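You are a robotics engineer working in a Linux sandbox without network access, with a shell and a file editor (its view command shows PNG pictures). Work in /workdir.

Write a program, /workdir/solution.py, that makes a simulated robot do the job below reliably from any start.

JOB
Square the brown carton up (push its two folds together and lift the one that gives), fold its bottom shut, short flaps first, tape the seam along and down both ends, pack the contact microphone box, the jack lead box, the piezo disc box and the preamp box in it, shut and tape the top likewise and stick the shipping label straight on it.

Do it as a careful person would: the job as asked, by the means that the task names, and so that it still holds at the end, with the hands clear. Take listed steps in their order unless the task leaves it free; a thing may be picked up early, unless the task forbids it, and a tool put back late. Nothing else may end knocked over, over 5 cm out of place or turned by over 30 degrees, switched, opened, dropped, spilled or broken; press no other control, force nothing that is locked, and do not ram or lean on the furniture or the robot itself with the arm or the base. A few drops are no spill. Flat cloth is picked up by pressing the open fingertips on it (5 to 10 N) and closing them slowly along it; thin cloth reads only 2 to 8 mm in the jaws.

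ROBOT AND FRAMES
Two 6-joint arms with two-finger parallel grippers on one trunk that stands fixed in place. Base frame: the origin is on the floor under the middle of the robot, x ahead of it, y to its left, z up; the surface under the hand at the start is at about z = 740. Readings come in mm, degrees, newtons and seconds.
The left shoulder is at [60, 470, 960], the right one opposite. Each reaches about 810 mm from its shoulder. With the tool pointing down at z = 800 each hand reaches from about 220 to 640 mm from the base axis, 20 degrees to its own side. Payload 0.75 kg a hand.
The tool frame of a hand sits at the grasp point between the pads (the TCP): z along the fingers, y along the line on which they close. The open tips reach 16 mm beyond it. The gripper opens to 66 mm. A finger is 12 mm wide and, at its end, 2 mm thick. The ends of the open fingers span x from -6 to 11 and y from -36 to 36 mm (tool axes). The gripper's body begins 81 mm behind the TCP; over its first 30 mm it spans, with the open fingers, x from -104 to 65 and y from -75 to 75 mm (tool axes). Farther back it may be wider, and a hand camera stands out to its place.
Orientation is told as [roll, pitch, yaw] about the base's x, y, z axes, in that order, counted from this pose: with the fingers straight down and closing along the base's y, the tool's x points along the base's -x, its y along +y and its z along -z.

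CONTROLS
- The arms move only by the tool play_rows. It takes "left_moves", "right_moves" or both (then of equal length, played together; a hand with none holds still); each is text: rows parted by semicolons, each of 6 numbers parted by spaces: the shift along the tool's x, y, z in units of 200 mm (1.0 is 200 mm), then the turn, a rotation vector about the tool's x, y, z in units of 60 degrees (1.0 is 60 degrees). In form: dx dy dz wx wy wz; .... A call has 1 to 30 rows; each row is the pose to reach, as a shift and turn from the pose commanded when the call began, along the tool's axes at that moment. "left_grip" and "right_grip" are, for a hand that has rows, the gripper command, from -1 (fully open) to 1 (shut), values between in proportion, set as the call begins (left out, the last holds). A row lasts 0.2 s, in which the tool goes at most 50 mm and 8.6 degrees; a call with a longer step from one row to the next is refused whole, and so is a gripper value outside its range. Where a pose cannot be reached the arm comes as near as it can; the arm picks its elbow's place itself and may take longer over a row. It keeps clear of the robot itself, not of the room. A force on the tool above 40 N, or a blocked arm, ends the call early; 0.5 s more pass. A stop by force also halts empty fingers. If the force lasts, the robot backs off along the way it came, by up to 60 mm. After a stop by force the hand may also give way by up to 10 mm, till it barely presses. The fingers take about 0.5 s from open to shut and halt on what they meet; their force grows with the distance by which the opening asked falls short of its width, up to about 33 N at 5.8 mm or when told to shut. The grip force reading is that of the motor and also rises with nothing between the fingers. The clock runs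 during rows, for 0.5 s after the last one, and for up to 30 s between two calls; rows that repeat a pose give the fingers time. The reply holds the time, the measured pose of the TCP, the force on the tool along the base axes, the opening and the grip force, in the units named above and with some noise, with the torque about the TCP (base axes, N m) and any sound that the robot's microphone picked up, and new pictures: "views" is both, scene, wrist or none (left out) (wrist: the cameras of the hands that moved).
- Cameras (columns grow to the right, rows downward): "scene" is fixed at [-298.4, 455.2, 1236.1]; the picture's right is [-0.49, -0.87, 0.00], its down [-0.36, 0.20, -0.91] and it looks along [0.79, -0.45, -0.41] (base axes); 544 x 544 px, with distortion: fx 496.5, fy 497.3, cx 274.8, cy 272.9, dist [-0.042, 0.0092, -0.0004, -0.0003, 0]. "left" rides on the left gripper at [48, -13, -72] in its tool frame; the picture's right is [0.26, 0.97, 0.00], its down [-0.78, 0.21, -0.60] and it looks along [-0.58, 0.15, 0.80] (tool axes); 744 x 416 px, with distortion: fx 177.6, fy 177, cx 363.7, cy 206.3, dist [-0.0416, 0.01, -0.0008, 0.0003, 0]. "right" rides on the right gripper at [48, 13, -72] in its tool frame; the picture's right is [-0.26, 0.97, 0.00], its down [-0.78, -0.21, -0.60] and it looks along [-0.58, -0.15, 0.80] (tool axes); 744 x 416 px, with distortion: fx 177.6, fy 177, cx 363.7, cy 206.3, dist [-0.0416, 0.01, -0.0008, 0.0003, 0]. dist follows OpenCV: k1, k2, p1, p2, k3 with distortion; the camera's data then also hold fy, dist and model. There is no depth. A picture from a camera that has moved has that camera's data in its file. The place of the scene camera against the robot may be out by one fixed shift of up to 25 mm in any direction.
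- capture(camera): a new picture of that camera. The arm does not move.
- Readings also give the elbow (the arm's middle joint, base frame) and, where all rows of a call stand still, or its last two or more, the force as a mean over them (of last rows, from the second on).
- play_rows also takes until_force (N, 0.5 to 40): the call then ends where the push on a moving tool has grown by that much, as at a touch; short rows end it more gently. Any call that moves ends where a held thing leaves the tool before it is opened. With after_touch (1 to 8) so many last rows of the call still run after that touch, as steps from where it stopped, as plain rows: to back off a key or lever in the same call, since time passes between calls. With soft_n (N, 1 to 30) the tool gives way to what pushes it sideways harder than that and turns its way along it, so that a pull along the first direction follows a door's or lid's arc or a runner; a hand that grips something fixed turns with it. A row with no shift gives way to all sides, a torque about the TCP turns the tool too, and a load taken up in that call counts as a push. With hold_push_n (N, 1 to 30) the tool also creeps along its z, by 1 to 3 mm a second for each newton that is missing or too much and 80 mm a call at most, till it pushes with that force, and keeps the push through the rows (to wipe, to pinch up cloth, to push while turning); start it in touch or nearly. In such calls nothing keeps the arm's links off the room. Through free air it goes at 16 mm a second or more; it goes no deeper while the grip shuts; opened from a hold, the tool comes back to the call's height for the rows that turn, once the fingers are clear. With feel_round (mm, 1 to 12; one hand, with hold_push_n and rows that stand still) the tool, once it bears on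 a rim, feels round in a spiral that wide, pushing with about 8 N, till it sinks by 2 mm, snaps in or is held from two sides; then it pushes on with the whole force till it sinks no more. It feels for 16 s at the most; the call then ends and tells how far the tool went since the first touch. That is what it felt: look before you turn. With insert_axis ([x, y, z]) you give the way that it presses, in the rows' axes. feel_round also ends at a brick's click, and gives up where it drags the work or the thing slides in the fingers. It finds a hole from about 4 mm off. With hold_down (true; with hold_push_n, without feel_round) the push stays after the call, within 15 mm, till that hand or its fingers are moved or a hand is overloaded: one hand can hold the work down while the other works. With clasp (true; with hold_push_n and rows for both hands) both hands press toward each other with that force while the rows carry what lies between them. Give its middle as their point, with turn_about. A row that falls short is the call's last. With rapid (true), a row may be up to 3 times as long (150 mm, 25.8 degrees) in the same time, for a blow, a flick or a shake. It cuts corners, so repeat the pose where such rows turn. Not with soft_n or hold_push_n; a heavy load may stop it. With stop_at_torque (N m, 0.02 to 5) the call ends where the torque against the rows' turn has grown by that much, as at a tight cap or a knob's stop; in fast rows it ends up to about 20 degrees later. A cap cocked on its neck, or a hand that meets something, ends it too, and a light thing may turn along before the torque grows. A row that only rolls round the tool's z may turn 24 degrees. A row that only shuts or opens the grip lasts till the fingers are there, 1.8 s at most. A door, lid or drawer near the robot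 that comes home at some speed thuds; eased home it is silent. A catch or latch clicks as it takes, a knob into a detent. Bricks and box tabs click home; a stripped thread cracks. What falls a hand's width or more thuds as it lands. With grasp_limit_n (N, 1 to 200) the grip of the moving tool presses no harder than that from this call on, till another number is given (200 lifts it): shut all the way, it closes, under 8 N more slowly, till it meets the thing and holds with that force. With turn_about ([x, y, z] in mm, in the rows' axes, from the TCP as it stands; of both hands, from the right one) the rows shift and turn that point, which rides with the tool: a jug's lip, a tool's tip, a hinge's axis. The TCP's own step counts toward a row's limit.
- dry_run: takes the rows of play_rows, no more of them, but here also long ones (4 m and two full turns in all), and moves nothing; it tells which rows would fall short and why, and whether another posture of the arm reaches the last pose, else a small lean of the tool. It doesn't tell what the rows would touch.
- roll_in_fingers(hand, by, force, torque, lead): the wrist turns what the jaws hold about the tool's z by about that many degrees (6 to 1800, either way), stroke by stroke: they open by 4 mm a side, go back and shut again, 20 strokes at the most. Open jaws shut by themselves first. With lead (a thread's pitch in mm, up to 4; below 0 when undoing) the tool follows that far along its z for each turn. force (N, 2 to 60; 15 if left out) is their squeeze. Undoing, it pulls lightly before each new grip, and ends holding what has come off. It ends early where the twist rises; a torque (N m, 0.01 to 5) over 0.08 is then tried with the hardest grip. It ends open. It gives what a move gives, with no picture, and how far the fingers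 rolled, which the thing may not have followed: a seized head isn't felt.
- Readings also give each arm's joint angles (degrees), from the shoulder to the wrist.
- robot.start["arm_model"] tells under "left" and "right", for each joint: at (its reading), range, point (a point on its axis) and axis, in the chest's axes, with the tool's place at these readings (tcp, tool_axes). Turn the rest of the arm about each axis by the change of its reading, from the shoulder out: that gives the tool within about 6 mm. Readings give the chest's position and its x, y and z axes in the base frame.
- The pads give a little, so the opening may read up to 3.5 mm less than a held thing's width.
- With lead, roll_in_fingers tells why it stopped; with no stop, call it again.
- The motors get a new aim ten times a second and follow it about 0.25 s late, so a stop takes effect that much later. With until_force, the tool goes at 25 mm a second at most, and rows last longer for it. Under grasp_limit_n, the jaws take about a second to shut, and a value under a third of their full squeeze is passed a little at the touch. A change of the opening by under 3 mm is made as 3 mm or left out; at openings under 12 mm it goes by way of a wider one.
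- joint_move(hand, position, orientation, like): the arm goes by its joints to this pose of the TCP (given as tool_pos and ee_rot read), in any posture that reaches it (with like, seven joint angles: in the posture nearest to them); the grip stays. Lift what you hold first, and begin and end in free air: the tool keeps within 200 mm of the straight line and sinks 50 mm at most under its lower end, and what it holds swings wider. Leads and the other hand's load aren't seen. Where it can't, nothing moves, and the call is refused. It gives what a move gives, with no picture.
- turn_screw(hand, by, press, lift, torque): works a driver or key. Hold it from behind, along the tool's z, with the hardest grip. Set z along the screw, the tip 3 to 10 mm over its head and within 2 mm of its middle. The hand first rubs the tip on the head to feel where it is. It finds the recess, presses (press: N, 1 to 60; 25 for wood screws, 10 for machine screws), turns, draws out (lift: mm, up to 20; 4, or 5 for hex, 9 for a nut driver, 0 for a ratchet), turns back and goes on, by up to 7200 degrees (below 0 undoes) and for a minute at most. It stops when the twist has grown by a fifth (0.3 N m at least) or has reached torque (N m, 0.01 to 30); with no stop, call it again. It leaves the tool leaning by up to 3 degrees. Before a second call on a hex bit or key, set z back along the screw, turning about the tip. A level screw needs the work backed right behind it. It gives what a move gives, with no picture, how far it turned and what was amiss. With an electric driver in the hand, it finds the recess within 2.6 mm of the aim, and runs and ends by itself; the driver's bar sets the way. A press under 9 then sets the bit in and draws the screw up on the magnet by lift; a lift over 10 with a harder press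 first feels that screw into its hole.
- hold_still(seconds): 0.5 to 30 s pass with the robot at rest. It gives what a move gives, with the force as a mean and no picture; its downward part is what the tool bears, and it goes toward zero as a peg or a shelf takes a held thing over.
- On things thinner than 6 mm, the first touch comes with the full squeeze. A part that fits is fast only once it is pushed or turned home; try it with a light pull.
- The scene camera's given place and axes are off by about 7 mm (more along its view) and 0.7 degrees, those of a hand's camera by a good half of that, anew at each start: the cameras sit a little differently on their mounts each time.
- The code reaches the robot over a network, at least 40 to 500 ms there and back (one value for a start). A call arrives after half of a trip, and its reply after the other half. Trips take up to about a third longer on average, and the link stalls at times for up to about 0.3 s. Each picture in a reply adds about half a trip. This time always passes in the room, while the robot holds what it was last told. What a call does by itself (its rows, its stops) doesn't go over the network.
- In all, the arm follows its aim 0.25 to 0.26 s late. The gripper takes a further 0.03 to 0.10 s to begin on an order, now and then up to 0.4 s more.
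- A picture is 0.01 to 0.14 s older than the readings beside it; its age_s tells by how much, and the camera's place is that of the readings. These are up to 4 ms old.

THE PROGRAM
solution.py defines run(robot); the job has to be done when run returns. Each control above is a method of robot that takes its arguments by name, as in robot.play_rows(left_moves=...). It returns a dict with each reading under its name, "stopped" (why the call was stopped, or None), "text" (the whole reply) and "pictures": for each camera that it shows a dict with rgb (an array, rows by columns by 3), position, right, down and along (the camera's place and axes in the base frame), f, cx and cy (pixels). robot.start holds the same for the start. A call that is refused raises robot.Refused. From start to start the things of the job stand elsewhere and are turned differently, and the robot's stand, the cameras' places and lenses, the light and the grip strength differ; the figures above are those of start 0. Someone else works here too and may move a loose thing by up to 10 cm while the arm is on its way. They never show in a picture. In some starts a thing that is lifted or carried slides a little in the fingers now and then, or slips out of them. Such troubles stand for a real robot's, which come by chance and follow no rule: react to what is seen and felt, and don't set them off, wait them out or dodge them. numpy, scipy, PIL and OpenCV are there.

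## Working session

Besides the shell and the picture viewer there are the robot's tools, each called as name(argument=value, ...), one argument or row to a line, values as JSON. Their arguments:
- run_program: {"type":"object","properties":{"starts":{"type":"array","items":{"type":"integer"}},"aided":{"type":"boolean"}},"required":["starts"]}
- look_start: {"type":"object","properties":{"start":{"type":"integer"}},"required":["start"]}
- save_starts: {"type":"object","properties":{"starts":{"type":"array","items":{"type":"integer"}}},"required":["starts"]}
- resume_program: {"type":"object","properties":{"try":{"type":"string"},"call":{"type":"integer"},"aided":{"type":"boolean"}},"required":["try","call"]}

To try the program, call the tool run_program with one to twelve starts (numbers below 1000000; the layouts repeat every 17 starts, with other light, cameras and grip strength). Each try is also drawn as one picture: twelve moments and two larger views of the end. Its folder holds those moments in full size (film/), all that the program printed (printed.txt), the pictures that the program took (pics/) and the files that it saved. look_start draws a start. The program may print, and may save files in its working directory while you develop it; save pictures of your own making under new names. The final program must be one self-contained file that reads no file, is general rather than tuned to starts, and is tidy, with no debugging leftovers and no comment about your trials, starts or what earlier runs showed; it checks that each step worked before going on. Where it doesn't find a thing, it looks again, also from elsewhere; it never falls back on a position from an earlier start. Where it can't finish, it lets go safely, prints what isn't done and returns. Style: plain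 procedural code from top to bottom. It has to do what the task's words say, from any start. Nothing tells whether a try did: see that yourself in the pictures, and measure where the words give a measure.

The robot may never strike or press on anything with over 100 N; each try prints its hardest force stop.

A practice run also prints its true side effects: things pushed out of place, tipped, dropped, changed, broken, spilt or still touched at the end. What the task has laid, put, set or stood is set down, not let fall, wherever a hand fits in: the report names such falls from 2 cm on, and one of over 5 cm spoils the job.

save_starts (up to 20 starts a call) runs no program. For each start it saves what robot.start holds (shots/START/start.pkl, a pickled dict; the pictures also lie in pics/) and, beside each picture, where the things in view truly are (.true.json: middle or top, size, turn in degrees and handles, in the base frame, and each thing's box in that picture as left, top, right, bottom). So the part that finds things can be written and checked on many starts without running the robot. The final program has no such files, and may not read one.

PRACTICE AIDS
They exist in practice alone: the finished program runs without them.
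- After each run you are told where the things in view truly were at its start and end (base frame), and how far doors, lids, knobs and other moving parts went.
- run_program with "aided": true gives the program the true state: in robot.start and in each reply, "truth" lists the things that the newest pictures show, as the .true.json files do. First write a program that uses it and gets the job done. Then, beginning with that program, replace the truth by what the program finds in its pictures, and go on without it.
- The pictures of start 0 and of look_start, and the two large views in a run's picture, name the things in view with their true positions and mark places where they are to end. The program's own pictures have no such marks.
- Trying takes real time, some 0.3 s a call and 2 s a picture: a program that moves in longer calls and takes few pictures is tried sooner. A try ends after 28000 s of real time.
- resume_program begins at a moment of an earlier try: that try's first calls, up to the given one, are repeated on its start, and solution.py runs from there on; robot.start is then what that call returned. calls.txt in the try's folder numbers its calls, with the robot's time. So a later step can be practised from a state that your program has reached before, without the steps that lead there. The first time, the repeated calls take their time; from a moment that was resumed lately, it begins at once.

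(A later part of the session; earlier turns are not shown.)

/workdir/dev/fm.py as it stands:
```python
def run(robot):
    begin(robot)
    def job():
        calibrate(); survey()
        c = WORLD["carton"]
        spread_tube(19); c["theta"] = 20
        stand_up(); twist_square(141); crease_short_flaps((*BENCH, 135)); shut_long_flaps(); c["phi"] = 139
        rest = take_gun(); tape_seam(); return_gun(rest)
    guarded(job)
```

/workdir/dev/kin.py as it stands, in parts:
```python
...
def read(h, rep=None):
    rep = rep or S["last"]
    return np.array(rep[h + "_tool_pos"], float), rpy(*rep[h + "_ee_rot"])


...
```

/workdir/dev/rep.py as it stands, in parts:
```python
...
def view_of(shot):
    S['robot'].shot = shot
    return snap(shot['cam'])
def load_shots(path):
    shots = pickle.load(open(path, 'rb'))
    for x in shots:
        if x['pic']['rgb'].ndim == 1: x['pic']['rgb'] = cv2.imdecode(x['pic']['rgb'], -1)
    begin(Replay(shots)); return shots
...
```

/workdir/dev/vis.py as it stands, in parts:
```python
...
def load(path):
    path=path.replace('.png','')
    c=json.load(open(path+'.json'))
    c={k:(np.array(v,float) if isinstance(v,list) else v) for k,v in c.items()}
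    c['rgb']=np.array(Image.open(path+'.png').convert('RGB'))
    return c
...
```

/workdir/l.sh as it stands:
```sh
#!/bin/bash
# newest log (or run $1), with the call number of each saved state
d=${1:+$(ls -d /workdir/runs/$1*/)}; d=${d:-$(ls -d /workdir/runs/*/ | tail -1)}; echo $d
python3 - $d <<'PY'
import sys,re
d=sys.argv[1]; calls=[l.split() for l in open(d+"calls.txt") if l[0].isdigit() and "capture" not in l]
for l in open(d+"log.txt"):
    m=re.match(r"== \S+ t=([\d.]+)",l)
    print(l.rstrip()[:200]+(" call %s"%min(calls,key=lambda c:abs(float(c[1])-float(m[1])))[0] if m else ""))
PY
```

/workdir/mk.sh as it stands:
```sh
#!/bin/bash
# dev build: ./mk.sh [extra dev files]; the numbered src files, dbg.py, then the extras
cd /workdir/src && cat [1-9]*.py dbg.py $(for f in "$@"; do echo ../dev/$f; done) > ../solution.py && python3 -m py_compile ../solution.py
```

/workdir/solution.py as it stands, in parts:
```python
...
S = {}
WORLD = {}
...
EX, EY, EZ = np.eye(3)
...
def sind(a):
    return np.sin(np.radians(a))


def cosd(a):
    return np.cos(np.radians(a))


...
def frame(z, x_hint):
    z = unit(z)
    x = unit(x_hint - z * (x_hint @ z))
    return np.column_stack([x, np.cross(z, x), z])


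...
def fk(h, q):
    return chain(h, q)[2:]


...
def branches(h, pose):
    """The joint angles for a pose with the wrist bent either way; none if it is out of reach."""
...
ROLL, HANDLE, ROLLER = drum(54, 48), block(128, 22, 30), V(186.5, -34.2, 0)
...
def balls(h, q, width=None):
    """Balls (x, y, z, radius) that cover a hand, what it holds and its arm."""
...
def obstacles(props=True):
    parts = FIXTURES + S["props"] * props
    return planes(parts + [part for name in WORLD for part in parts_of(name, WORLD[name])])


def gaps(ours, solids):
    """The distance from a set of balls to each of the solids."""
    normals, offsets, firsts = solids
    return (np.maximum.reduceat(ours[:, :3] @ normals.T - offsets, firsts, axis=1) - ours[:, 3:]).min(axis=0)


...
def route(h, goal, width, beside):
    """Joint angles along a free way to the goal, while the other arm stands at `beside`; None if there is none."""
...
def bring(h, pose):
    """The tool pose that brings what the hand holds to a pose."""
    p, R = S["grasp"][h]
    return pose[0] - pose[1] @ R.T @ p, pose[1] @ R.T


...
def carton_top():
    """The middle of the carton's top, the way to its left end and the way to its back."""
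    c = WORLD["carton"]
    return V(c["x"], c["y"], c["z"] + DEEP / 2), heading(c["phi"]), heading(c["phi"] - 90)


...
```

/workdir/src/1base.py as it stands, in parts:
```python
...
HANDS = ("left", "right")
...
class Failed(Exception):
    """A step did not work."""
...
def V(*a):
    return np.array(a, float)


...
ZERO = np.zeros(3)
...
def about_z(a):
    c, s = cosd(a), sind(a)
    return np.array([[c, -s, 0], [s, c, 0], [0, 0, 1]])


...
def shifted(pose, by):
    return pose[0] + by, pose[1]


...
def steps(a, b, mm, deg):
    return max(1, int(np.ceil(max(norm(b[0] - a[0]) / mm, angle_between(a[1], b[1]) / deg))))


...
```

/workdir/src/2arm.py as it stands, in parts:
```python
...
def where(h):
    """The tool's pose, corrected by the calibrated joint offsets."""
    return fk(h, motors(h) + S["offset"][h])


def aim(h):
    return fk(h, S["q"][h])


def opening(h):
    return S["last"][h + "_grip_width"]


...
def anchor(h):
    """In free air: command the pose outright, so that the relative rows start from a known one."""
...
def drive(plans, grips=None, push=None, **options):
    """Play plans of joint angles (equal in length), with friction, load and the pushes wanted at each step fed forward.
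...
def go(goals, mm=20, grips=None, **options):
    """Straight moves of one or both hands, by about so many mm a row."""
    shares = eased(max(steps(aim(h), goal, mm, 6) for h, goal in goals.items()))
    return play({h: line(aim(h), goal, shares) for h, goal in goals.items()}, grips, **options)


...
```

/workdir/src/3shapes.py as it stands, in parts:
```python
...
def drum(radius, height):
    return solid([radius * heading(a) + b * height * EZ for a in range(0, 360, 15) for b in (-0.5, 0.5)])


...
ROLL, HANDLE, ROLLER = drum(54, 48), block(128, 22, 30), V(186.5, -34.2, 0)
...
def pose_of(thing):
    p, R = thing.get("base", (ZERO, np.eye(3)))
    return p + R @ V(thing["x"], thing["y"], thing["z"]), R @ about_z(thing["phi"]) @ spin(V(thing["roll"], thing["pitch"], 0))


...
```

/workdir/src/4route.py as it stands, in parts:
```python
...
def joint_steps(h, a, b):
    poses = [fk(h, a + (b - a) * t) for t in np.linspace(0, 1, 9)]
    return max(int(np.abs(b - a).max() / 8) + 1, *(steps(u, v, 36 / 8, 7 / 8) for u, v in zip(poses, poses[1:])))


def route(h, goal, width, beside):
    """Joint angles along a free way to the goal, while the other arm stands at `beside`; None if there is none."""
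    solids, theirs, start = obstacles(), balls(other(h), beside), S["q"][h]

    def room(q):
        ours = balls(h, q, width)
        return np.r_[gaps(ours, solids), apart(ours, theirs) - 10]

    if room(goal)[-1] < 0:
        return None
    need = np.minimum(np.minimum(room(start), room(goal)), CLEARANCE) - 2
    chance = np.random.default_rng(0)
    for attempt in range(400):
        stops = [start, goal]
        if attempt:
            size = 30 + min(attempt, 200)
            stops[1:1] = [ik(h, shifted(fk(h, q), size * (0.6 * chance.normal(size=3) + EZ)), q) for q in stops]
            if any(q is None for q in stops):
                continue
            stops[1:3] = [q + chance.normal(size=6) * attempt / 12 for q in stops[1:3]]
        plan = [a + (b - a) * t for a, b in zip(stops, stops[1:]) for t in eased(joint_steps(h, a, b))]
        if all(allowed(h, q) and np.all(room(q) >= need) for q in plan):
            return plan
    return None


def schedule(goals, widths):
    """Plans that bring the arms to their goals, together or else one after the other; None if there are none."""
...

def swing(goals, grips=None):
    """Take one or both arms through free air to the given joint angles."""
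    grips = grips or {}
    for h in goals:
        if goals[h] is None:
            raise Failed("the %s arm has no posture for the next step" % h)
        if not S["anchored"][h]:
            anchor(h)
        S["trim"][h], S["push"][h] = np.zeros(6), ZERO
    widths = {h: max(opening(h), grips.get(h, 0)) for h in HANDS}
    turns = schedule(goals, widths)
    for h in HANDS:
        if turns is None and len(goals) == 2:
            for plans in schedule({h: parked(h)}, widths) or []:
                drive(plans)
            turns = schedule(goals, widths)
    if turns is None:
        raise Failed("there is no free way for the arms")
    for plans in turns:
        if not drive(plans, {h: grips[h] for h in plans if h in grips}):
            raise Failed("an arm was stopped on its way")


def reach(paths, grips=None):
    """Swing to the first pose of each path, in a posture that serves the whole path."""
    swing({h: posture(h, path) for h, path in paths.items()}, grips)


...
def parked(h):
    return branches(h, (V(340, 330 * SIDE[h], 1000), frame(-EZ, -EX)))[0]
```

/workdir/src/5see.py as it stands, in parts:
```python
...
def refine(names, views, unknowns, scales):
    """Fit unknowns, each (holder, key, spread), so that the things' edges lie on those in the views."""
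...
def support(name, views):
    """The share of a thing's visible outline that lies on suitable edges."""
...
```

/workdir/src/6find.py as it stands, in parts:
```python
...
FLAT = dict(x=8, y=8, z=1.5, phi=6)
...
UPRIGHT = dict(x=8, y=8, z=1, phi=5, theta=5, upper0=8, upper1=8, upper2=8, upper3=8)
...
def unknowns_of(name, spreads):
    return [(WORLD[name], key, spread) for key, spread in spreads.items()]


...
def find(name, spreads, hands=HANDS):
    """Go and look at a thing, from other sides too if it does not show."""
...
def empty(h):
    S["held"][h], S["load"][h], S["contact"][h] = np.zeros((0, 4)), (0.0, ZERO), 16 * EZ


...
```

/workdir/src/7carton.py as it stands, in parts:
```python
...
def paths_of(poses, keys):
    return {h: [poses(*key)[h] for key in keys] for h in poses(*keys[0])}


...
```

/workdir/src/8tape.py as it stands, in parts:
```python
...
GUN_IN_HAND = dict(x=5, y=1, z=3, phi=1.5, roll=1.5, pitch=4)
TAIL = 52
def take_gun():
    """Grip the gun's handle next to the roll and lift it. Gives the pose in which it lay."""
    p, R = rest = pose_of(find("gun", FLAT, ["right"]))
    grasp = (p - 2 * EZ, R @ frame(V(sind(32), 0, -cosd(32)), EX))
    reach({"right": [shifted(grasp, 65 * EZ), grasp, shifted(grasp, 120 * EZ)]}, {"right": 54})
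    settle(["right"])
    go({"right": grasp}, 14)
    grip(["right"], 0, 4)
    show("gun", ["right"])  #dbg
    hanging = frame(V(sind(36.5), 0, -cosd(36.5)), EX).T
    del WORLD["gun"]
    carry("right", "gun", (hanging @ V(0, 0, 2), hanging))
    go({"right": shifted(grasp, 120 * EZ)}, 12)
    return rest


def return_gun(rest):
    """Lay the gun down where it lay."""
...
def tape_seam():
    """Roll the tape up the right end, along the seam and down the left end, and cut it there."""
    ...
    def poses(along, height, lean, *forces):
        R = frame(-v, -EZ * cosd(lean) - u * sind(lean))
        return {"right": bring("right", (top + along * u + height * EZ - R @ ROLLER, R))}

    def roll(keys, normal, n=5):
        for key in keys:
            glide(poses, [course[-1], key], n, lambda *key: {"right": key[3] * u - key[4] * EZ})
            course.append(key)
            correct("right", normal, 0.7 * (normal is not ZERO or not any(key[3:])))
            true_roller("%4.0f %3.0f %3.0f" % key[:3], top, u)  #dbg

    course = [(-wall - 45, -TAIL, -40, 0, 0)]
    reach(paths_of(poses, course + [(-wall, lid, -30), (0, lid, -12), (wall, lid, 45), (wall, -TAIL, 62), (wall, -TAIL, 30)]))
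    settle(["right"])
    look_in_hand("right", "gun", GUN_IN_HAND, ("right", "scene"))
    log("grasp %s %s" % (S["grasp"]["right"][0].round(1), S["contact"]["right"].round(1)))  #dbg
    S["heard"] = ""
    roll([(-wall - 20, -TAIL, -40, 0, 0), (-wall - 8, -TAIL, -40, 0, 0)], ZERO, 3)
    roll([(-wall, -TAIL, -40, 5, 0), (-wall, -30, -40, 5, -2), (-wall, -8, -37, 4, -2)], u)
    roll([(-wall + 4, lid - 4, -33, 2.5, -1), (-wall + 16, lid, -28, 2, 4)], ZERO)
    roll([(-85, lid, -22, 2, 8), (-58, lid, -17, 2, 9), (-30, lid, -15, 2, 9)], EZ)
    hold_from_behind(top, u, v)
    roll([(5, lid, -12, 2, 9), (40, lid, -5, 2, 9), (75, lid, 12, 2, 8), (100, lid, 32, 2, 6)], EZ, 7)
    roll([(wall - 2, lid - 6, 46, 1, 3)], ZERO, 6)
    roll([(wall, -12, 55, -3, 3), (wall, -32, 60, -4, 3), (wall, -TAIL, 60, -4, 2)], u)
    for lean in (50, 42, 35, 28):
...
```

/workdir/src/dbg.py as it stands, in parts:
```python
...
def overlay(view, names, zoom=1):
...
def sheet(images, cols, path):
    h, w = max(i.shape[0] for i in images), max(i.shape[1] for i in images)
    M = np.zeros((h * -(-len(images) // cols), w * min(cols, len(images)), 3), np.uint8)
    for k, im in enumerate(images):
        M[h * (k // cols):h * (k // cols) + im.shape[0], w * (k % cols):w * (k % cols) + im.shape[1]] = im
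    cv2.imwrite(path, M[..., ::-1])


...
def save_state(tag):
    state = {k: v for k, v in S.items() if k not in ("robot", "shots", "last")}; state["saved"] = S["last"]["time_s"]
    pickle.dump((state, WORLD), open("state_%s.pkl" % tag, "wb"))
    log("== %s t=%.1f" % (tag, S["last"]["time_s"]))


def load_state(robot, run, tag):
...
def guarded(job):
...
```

```bash
cd /workdir && python3 - <<'EOF'
import cv2
im=cv2.imread("runs/062_start0/film.png"); cv2.imwrite("v/m.png", im[400:])
EOF
cat > dev/c2.py <<'EOF'
import sys, pickle
exec(open("/workdir/solution.py").read())
np.set_printoptions(precision=0, suppress=True, linewidth=200)
state, world = pickle.load(open("/workdir/runs/062_start0/state_gun.pkl","rb")); S.update(state); WORLD.update(world)
S["last"]={"left_grip_width":66,"right_grip_width":22}
top,u,v=carton_top()
R = frame(-v, -EZ * cosd(-40) - u * sind(-40))
pose=bring("right", (top -165 * u -52 * EZ - R @ ROLLER, R))
print(S["q"]["right"], branches("right",pose))
for g in branches("right",pose):
    plan=route("right",g,22,S["q"]["left"])
    if plan:
        for i,q in list(enumerate(plan))[::3]:
            p,R=fk("right",q); print(i,q,p,p+R@S["contact"]["right"],gaps(balls("right",q),obstacles()).min().round())
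EOF
python3 dev/c2.py; tail -1 runs/062_start0/servo.jsonl | cut -c1-20; python3 -c "
import json; r=json.loads(open('/workdir/runs/062_start0/servo.jsonl').readlines()[-1]); print([round(x) for x in r['qm']], r['F'], r['t'])"
```

```text
[  36.    1.  132.  -38.   23. -120.] [array([  7.,  38.,  69.,  68.,  62., -50.]), array([   7.,   38.,   69., -112.,  -62.,  130.])]
0 [  37.   -0.  131.  -38.   25. -120.] [ 395. -285.  896.] [ 584. -293.  885.] 41.0
3 [  40.   -5.  129.  -35.   32. -120.] [ 386. -275.  931.] [ 575. -288.  924.] 30.0
6 [  38.   -1.  122.  -28.   35. -113.] [ 409. -267.  936.] [ 590. -321.  913.] 59.0
9 [  34.    4.  114.  -18.   38. -105.] [ 439. -256.  941.] [ 595. -351.  890.] 54.0
12 [ 31.   9. 105.  -9.  41. -96.] [ 468. -245.  946.] [ 589. -365.  862.] 37.0
15 [ 28.  14.  97.   1.  44. -88.] [ 499. -234.  952.] [ 578. -359.  834.] 33.0
18 [ 25.  19.  88.  10.  47. -79.] [ 530. -223.  959.] [ 567. -336.  812.] 35.0
21 [ 22.  24.  80.  20.  50. -71.] [ 561. -215.  970.] [ 559. -299.  800.] 35.0
24 [ 19.  29.  71.  29.  53. -62.] [ 592. -209.  983.] [ 558. -253.  802.] 28.0
27 [ 15.  34.  62.  39.  56. -54.] [ 623. -208. 1000.] [ 563. -205.  820.] 18.0
30 [ 12.  39.  54.  48.  59. -45.] [ 651. -212. 1020.] [ 574. -162.  854.] 30.0
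33 [  9.  44.  45.  58.  62. -37.] [ 675. -222. 1043.] [ 587. -130.  902.] 42.0
36 [  8.  45.  46.  61.  63. -36.] [ 675. -225. 1042.] [ 583. -126.  909.] 43.0
39 [  8.  39.  64.  67.  62. -47.] [ 635. -230.  991.] [ 527. -135.  868.] 32.0
0 [  35.    1.  131.  -39.   22. -117.] [ 402. -285.  891.] [ 591. -297.  880.] 48.0
3 [ 33.   4. 125. -46.  15. -95.] [ 448. -262.  911.] [ 631. -311.  906.] 51.0
6 [ 30.   8. 120. -52.   7. -73.] [ 488. -241.  933.] [ 660. -318.  914.] 38.0
9 [ 28.  11. 114. -59.  -0. -51.] [ 522. -223.  954.] [ 683. -312.  907.] 35.0
12 [ 25.  14. 109. -65.  -8. -29.] [ 551. -209.  973.] [ 700. -291.  890.] 44.0
15 [ 23.  18. 103. -72. -15.  -7.] [ 574. -198.  989.] [ 707. -260.  869.] 27.0
18 [ 20.  21.  98. -78. -23.  15.] [ 591. -190. 1001.] [ 702. -221.  850.] 20.0
21 [ 18.  24.  92. -85. -30.  37.] [ 604. -187. 1007.] [ 683. -183.  835.] 27.0
24 [ 16.  28.  87. -91. -38.  59.] [ 614. -189. 1008.] [ 650. -152.  826.] 32.0
27 [ 13.  31.  81. -98. -45.  81.] [ 619. -196. 1005.] [ 608. -133.  826.] 24.0
30 [  11.   34.   76. -104.  -53.  103.] [ 623. -208.  996.] [ 562. -128.  835.] 19.0
33 [   8.   37.   70. -111.  -60.  125.] [ 624. -226.  983.] [ 520. -134.  854.] 27.0
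{"h": "right", "t": 
[8, 43, 64, 65, 61, -53] [-11.0, -0.9, -3.7] 243.0
```

View /workdir/v/m.png

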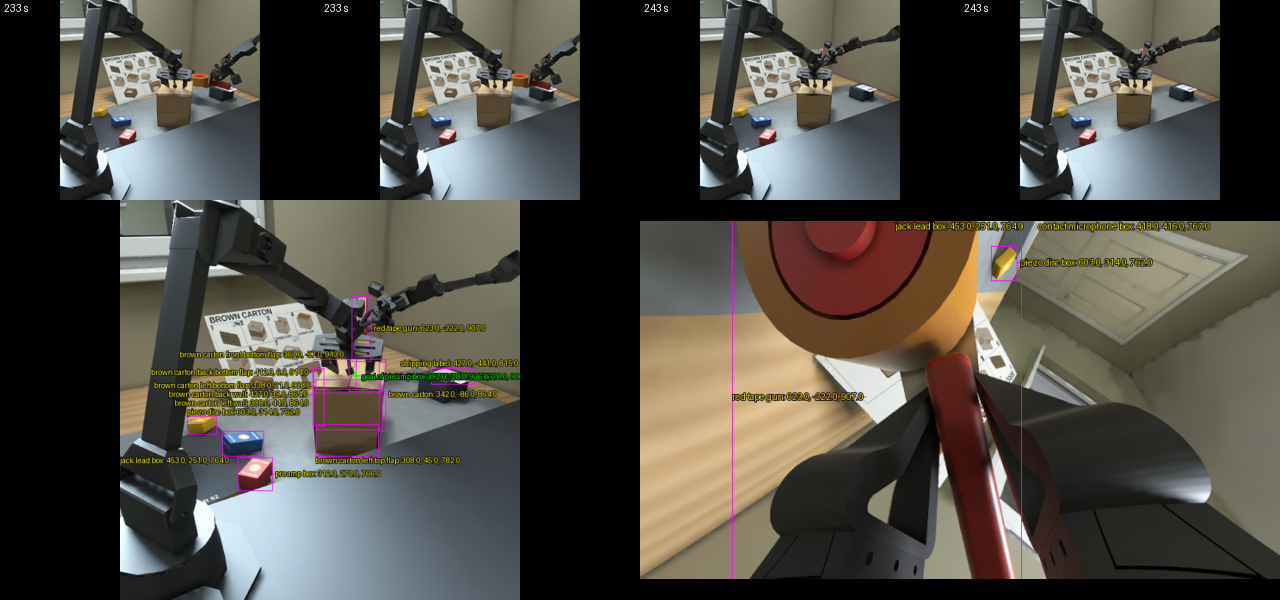

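```bash
cd /workdir && python3 - <<'EOF'
s=open('src/4route.py').read()
a=s.index('def swing('); b=s.index('def reach(')
s=s[:a]+'''def swing(goals, grips=None):
    """Take one or both arms through free air to the given joint angles."""
    grips = grips or {}
    if any(q is None for q in goals.values()):
        raise Failed("an arm has no posture for the next step")
    widths = {h: max(opening(h), grips.get(h, 0)) for h in HANDS}
    for attempt in range(3):
        for h in goals:
            if not S["anchored"][h]:
                anchor(h)
            S["trim"][h], S["push"][h] = np.zeros(6), ZERO
        turns = schedule(goals, widths)
        for h in HANDS:
            if turns is None and len(goals) == 2:
                for plans in schedule({h: parked(h)}, widths) or []:
                    drive(plans)
                turns = schedule(goals, widths)
        if turns is None:
            raise Failed("there is no free way for the arms")
        if all(drive(plans, {h: grips[h] for h in plans if h in grips}) for plans in turns):
            return
    raise Failed("an arm is stopped on its way")


'''+s[b:]
s=s.replace('''    return max(int(np.abs(b - a).max() / 8) + 1, *(steps(u, v, 36 / 8, 7 / 8) for u, v in zip(poses, poses[1:])))''','''    pace = 0.7 if len(S["held"][h]) else 1
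    return int(max(np.abs(b - a).max() / 8, *(steps(u, v, 36 / 8, 7 / 8) for u, v in zip(poses, poses[1:]))) / pace) + 1''')
s=s.replace('''            if any(q is None for q in stops):''','''            if any(q is None or q[2] < min(start[2], goal[2], 60) for q in stops):''')
open('src/4route.py','w').write(s)
s=open('src/8tape.py').read()
s=s.replace('''    course = [(-wall - 45, -TAIL, -40, 0, 0)]
    reach(paths_of(poses, course + [(-wall, lid, -30),''','''    course = [(-wall - 35, 30, -25, 0, 0)]
    go({"right": shifted(aim("right"), 80 * EZ)})
    reach(paths_of(poses, course + [(-wall - 20, -TAIL, -40), (-wall, lid, -30),''')
s=s.replace('''roll([(-wall - 20, -TAIL, -40, 0, 0), (-wall - 8, -TAIL, -40, 0, 0)], ZERO, 3)''','''roll([(-wall - 22, -TAIL, -40, 0, 0)], ZERO, 9)
    roll([(-wall - 10, -TAIL, -40, 0, 0)], ZERO, 3)''')
s=s.replace('''[shifted(grasp, 65 * EZ), grasp, shifted(grasp, 120 * EZ)]''','''[shifted(grasp, 65 * EZ), grasp, shifted(grasp, 200 * EZ)]''')
open('src/8tape.py','w').write(s)
EOF
cat > dev/f4.py <<'EOF'
def run(robot):
    load_state(robot, "062_start0", "gun")
    def job():
        S["draw"] = True
        rest = (V(396, -288, 770), about_z(8))
        tape_seam(); save_state("taped")
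        return_gun(rest)
        find("gun", FLAT, ["right"]); find("carton", UPRIGHT); save_state("bottom")
    guarded(job)
EOF
./mk.sh fm.py; python3 dev/mock.py 0; tail -3 /tmp/mock/log.txt | cut -c1-200; ./mk.sh f4.py
```

```text
call 36 hands within 12
call 37 hands within 8
mock 0 ok: 83 calls, t=217, cpu 1.3
   156 -42  28 read [121,5,-51] F [0,0,0] w 3.0 
   166  54  28 read [145,12,44] F [0,0,0] w 3.0 
gun down t=213.6 | r [397,-283,768] off [5,3,3] F [0,0,0] w 3.0
```

resume_program(
  try="062_start0",
  call=99,
  aided=true,
)

```text
start 0: the program ran to its end; ended at 299 s after 51 calls; force stops 0; side effects: pk carton back bottom is still touched; pk gun is still touched; picture: runs/063_start0/film.png
truly, at the start (base frame, mm): brown carton middle [424.0, 85.0, 742.0], turned -90.0 degrees; contact microphone box middle [418.0, 416.0, 767.0], turned 76.0 degrees; brown carton inside top [382.0, 85.0, 818.0], turned -90.0 degrees; jack lead box middle [453.0, 251.0, 764.0], turned -176.0 degrees; piezo disc box middle [603.0, 314.0, 762.0], turned 47.0 degrees; preamp box middle [312.0, 270.0, 766.0], turned 41.0 degrees; shipping label middle [427.0, -441.0, 815.0], turned -84.0 degrees; brown carton back bottom flap middle [338.0, -65.0, 751.0], turned to 0.0 degrees (shut 90.0, open 0.0); brown carton back wall middle [425.0, -65.0, 751.0], turned to 178.0 degrees (shut 90.0, open 0.0); brown carton right bottom flap middle [342.0, -95.0, 744.0], turned to -0.0 degrees (shut 90.0, open 0.0); brown carton front bottom flap middle [338.0, 85.0, 742.0], turned to 0.0 degrees (shut 90.0, open 0.0); brown carton left bottom flap middle [342.0, 115.0, 748.0], turned to 0.0 degrees (shut 90.0, open 0.0); brown carton back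 top flap middle [511.0, -65.0, 751.0], turned to 0.0 degrees (shut 90.0, open 0.0); brown carton left wall middle [424.0, 115.0, 748.0], turned to 2.0 degrees (shut 90.0, open 0.0); brown carton front top flap middle [511.0, 85.0, 742.0], turned to 0.0 degrees (shut 90.0, open 0.0); brown carton left top flap middle [507.0, 115.0, 748.0], turned to 0.0 degrees (shut 90.0, open 0.0)
truly, at the end (base frame, mm): brown carton middle [345.0, -80.0, 864.0], turned -41.0 degrees; contact microphone box middle [418.0, 416.0, 767.0], turned 76.0 degrees; brown carton inside top [395.0, -22.0, 906.0], turned -41.0 degrees; jack lead box middle [453.0, 251.0, 764.0], turned -176.0 degrees; piezo disc box middle [603.0, 314.0, 762.0], turned 47.0 degrees; preamp box middle [312.0, 270.0, 766.0], turned 41.0 degrees; shipping label middle [427.0, -441.0, 815.0], turned -84.0 degrees; brown carton back bottom flap middle [415.0, 12.0, 912.0], turned to 90.3 degrees (shut 90.0, open 0.0); brown carton back wall middle [440.0, 41.0, 864.0], turned to 87.6 degrees (shut 90.0, open 0.0); red tape gun middle [237.0, 107.0, 1013.0], turned -40.0 degrees; brown carton left bottom flap middle [342.0, 26.0, 908.0], turned to 90.0 degrees (shut 90.0, open 0.0); brown carton front bottom flap middle [370.0, -51.0, 912.0], turned to 90.3 degrees (shut 90.0, open 0.0); brown carton right bottom flap middle [444.0, -66.0, 908.0], turned to 90.0 degrees (shut 90.0, open 0.0); brown carton left wall middle [312.0, 50.0, 864.0], turned to 92.4 degrees (shut 90.0, open 0.0); brown carton right wall middle [474.0, -89.0, 864.0], turned to 92.4 degrees (shut 90.0, open 0.0); brown carton back top flap middle [437.0, 37.0, 777.0], turned to 7.2 degrees (shut 90.0, open 0.0)
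truly, parts that move: brown carton back bottom flap turns from 90 (shut) to 0 (open) degrees: 0 at the start, 0 to 90.3 on the way, 90.3 at the end; brown carton back wall turns from 90 (shut) to 0 (open) degrees: 178 at the start, 87.6 to 178 on the way, 87.6 at the end; brown carton right bottom flap turns from 90 (shut) to 0 (open) degrees: -0 at the start, -0 to 90 on the way, 90 at the end; brown carton front bottom flap turns from 90 (shut) to 0 (open) degrees: 0 at the start, 0 to 90.3 on the way, 90.3 at the end; brown carton left bottom flap turns from 90 (shut) to 0 (open) degrees: 0 at the start, 0 to 90 on the way, 90 at the end; brown carton back top flap turns from 90 (shut) to 0 (open) degrees: 0 at the start, 0 to 7.2 on the way, 7.2 at the end; brown carton left wall turns from 90 (shut) to 0 (open) degrees: 2 at the start, 2 to 92.4 on the way, 92.4 at the end; brown carton front top flap turns from 90 (shut) to 0 (open) degrees: 0 at the start, 0 to 6.8 on the way, 5.7 at the end
```

```bash
cd /workdir && ./l.sh
```

```text
/workdir/runs/063_start0/
  see#2 gun 0.60 [3,0,-2] phi 1 tilt 89 || err [-1, 2, -2] yaw 37 tilt 88
grasp [ 2.4 -0.3  1.8] [153.6  32.1 111.5]
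  -142 -52 -40 read [-144,0,-51] F [1,1,0] w 21.8 true [-145,-5,-49] lean -40 tip 2 c [2,3]
  -130 -52 -40 read [-130,-1,-56] F [-10,12,-6] w 21.8 true [-131,-6,-53] lean -41 tip 1 c [2,3]
  -120 -52 -40 read [-116,-3,-53] F [-12,11,-8] w 21.8 true [-121,-6,-53] lean -39 tip 1 c [2,3]
  -120 -30 -40 read [-114,0,-28] F [-6,3,-11] w 21.9 true [-120,-3,-31] lean -38 tip 0 c [2,3] r
  -120  -8 -37 read [-115,1,-5] F [-7,3,-8] w 21.9 true [-121,-3,-8] lean -36 tip 1 c [2,3]
  -116  10 -33 read [-99,4,15] F [-3,4,-8] w 21.9 true [-104,1,14] lean -33 tip 2 c [2,3]
  -104  14 -28 read [-96,2,13] F [-7,12,-1] w 21.9 true [-100,-2,13] lean -28 tip 2 c [2,3]
   -85  14 -22 read [-76,-1,10] F [-6,10,2] w 21.8 true [-75,-3,14] lean -24 tip 1 c [2,3] r
   -58  14 -17 read [-55,-1,10] F [-4,9,4] w 21.8 true [-54,-3,13] lean -18 tip 1 c [2,3] r
   -30  14 -15 read [-27,-1,9] F [-4,9,4] w 21.8 true [-26,-2,13] lean -16 tip 0 c [2,3] r
behind t=275.7 | l [419,32,930] off [0,-3,5] F [5,-3,24] w 65.8
     5  14 -12 read [6,0,9] F [-3,4,4] w 21.8 true [8,-2,13] lean -13 tip 1 c [3,5] r
    40  14  -5 read [45,-3,10] F [-1,-1,-2] w 21.8 true [48,-5,15] lean -7 tip 1 c [2,6] r
    75  14  12 read [80,2,11] F [-3,-7,2] w 21.8 true [84,-1,14] lean 10 tip 0 c [3,8] r
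   100  14  32 read [112,2,7] F [-5,-7,-7] w 21.8 true [117,-1,6] lean 29 tip -0 c [2,9] r
   118   8  46 read [117,1,3] F [-10,-11,-7] w 21.8 true [121,-1,4] lean 44 tip -0 c [2,9]
   120 -12  55 read [116,1,-16] F [-8,-10,-5] w 21.9 true [122,-2,-20] lean 51 tip -1 c [2,9]
   120 -32  60 read [115,0,-33] F [-7,-11,-4] w 21.9 true [121,-2,-37] lean 57 tip -0 c [2,9] r
   120 -52  60 read [114,0,-47] F [5,1,0] w 22.0 true [121,-3,-52] lean 58 tip 0 c [2,9]
   120 -52  50 read [111,-1,-51] F [17,12,-6] w 22.2 true [122,-3,-58] lean 47 tip -0 c [2,9]
   120 -52  42 read [112,-1,-51] F [16,11,-6] w 22.2 true [123,-2,-55] lean 38 tip -0 c [2,9] snap
   156 -42  42 read [143,6,-36] F [-11,-11,-7] w 22.2 true [155,5,-40] lean 38 tip -1 c [2,9]
0, course[-1][2], 0, 0), (wall + 45, lid + 40, course[-1][2], 0, 0)], ZERO) | glide(poses, [course[-1], key], n, lambda *key: {"right": key[3] * u - key[4] * EZ}) | return play({h: [entry[h] for entry
```

```bash
cd /workdir && ls runs/063_start0/*.jpg; python3 - <<'EOF'
import cv2,glob
im=cv2.imread(glob.glob("runs/063_start0/see_002*")[0]); f=cv2.imread("runs/063_start0/film.png")
cv2.imwrite("v/m.png", cv2.vconcat([im[:430,:1280], f[600:]]))
EOF
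```

```text
runs/063_start0/see_002_gun.jpg
```

View /workdir/v/m.png

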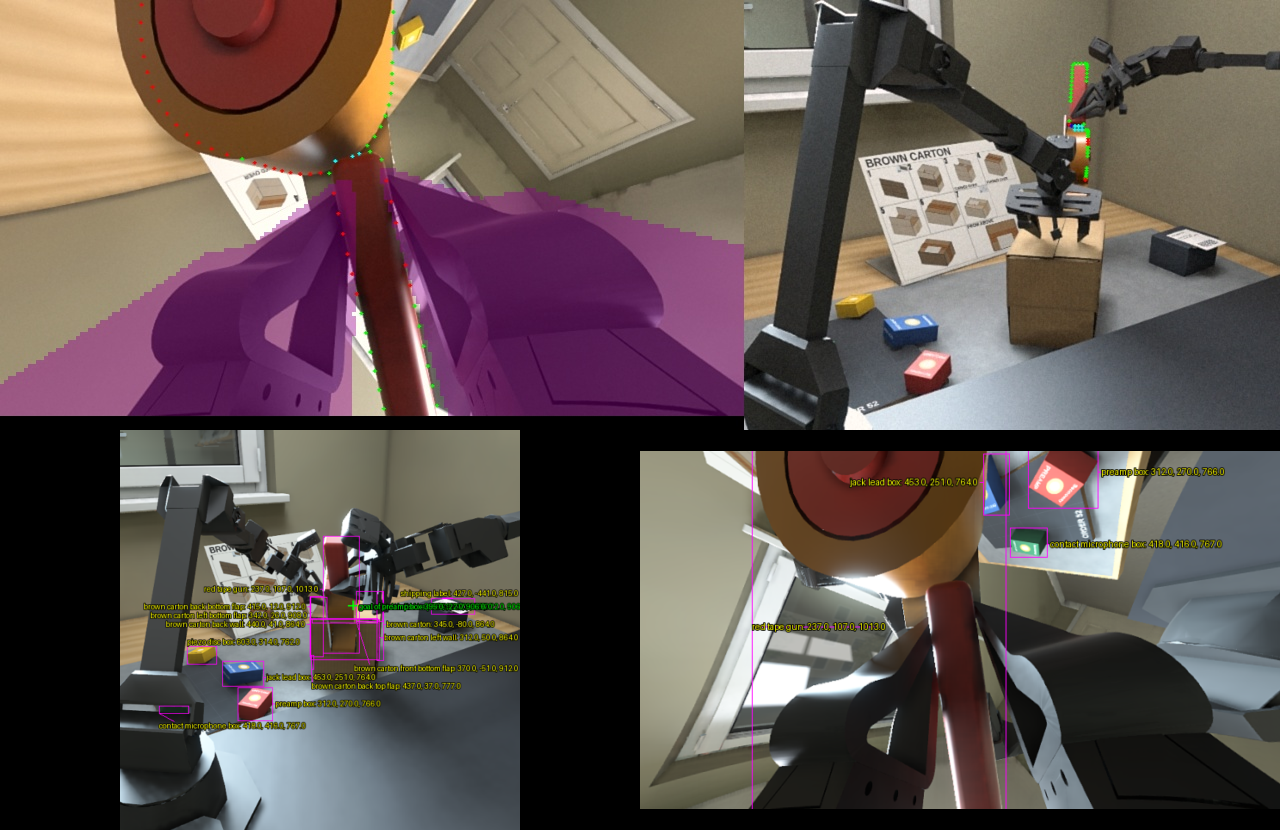

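```bash
cd /workdir && cat > dev/c3.py <<'EOF'
exec(open("/workdir/dev/rep.py").read())
os.chdir("/tmp")
A=load_shots("/workdir/runs/056_start0/shots.pkl"); B=load_shots("/workdir/runs/062_start0/shots.pkl"); C=load_shots("/workdir/runs/063_start0/shots.pkl")
state, world = pickle.load(open("/workdir/runs/062_start0/state_gun.pkl","rb")); S.update(state); g=S["grasp"]["right"]; empty("right")
va=[view_of(s) for s in A if s["cam"]=="right" and any(t["name"]=="red tape gun" for t in s["truth"]) and s["t"]<90][-4:]+[view_of(B[0])]
vc=[view_of(s) for s in C[:2]]
hand=where("right")
for r,hh in ((54,48),(56,48),(58,48),(60,48),(57,52),(55,54),(54,56)):
    ROLL=drum(r,hh)
    def parts_of(name, thing):
        p,R=pose_of(thing); return [(ROLL,p+R@V(thing["rx"],thing["ry"],0),R),(HANDLE,p+R@V(-44,0,0),R)]
    WORLD.clear(); t=WORLD["gun"]=dict(base=(V(439,-264,769)-about_z(8)@V(45,16.3,0),about_z(8)),x=0,y=0,z=0,phi=0,roll=0,pitch=0,rx=80.5,ry=24.8)
    refine(["gun"],va,unknowns_of("gun",dict(x=2,y=2,z=1,phi=.5,rx=5,ry=5)),(3,2,1,1)); s1=support("gun",va); a={k:round(float(t[k]),1) for k in ("x","y","z","phi","rx","ry")}
    t.update(base=(hand[0]+hand[1]@g[0],hand[1]@g[1]),x=0,y=0,z=0,phi=0)
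    refine(["gun"],vc,unknowns_of("gun",dict(GUN_IN_HAND,ry=2)),(5,3,2,1,1))
    print(r,hh,round(s1,2),a,round(support("gun",vc),2),{k:round(float(t[k]),1) for k in ("x","y","z","phi","roll","pitch","ry")})
    if r==58: sheet([overlay(vc[0],["gun"])],1,"/workdir/v/m.png")
EOF
python3 dev/c3.py
```

```text
54 48 0.77 {'x': -1.4, 'y': -1.8, 'z': -0.6, 'phi': -0.2, 'rx': 81.3, 'ry': 27.0} 0.77 {'x': 0.1, 'y': -0.4, 'z': 0.4, 'phi': -0.1, 'roll': 0.8, 'pitch': -2.6, 'ry': 27.1}
56 48 0.76 {'x': -1.3, 'y': -1.7, 'z': -2.2, 'phi': -0.2, 'rx': 82.6, 'ry': 27.5} 0.76 {'x': 1.9, 'y': -0.2, 'z': -0.0, 'phi': 0.2, 'roll': 0.3, 'pitch': -2.0, 'ry': 27.6}
58 48 0.7 {'x': -1.2, 'y': -1.6, 'z': -3.2, 'phi': -0.3, 'rx': 83.2, 'ry': 28.6} 0.75 {'x': 3.3, 'y': -0.2, 'z': -1.4, 'phi': -0.0, 'roll': 0.8, 'pitch': -1.2, 'ry': 29.3}
60 48 0.57 {'x': -1.3, 'y': -1.8, 'z': -1.7, 'phi': -0.3, 'rx': 81.5, 'ry': 21.1} 0.59 {'x': 5.7, 'y': 0.4, 'z': -0.2, 'phi': 0.7, 'roll': 0.3, 'pitch': -1.6, 'ry': 23.8}
57 52 0.69 {'x': -1.2, 'y': -1.6, 'z': -3.3, 'phi': -0.3, 'rx': 82.3, 'ry': 28.3} 0.75 {'x': 3.3, 'y': -0.3, 'z': -1.7, 'phi': -0.0, 'roll': 0.4, 'pitch': -1.1, 'ry': 28.8}
55 54 0.76 {'x': -1.2, 'y': -1.6, 'z': -2.7, 'phi': -0.2, 'rx': 81.6, 'ry': 27.3} 0.77 {'x': 2.0, 'y': -0.3, 'z': -0.8, 'phi': 0.2, 'roll': -0.1, 'pitch': -1.5, 'ry': 27.3}
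54 56 0.77 {'x': -1.3, 'y': -1.7, 'z': -2.3, 'phi': -0.2, 'rx': 80.6, 'ry': 27.1} 0.78 {'x': 2.0, 'y': -0.5, 'z': -0.7, 'phi': 0.2, 'roll': -0.8, 'pitch': -1.7, 'ry': 27.1}
```

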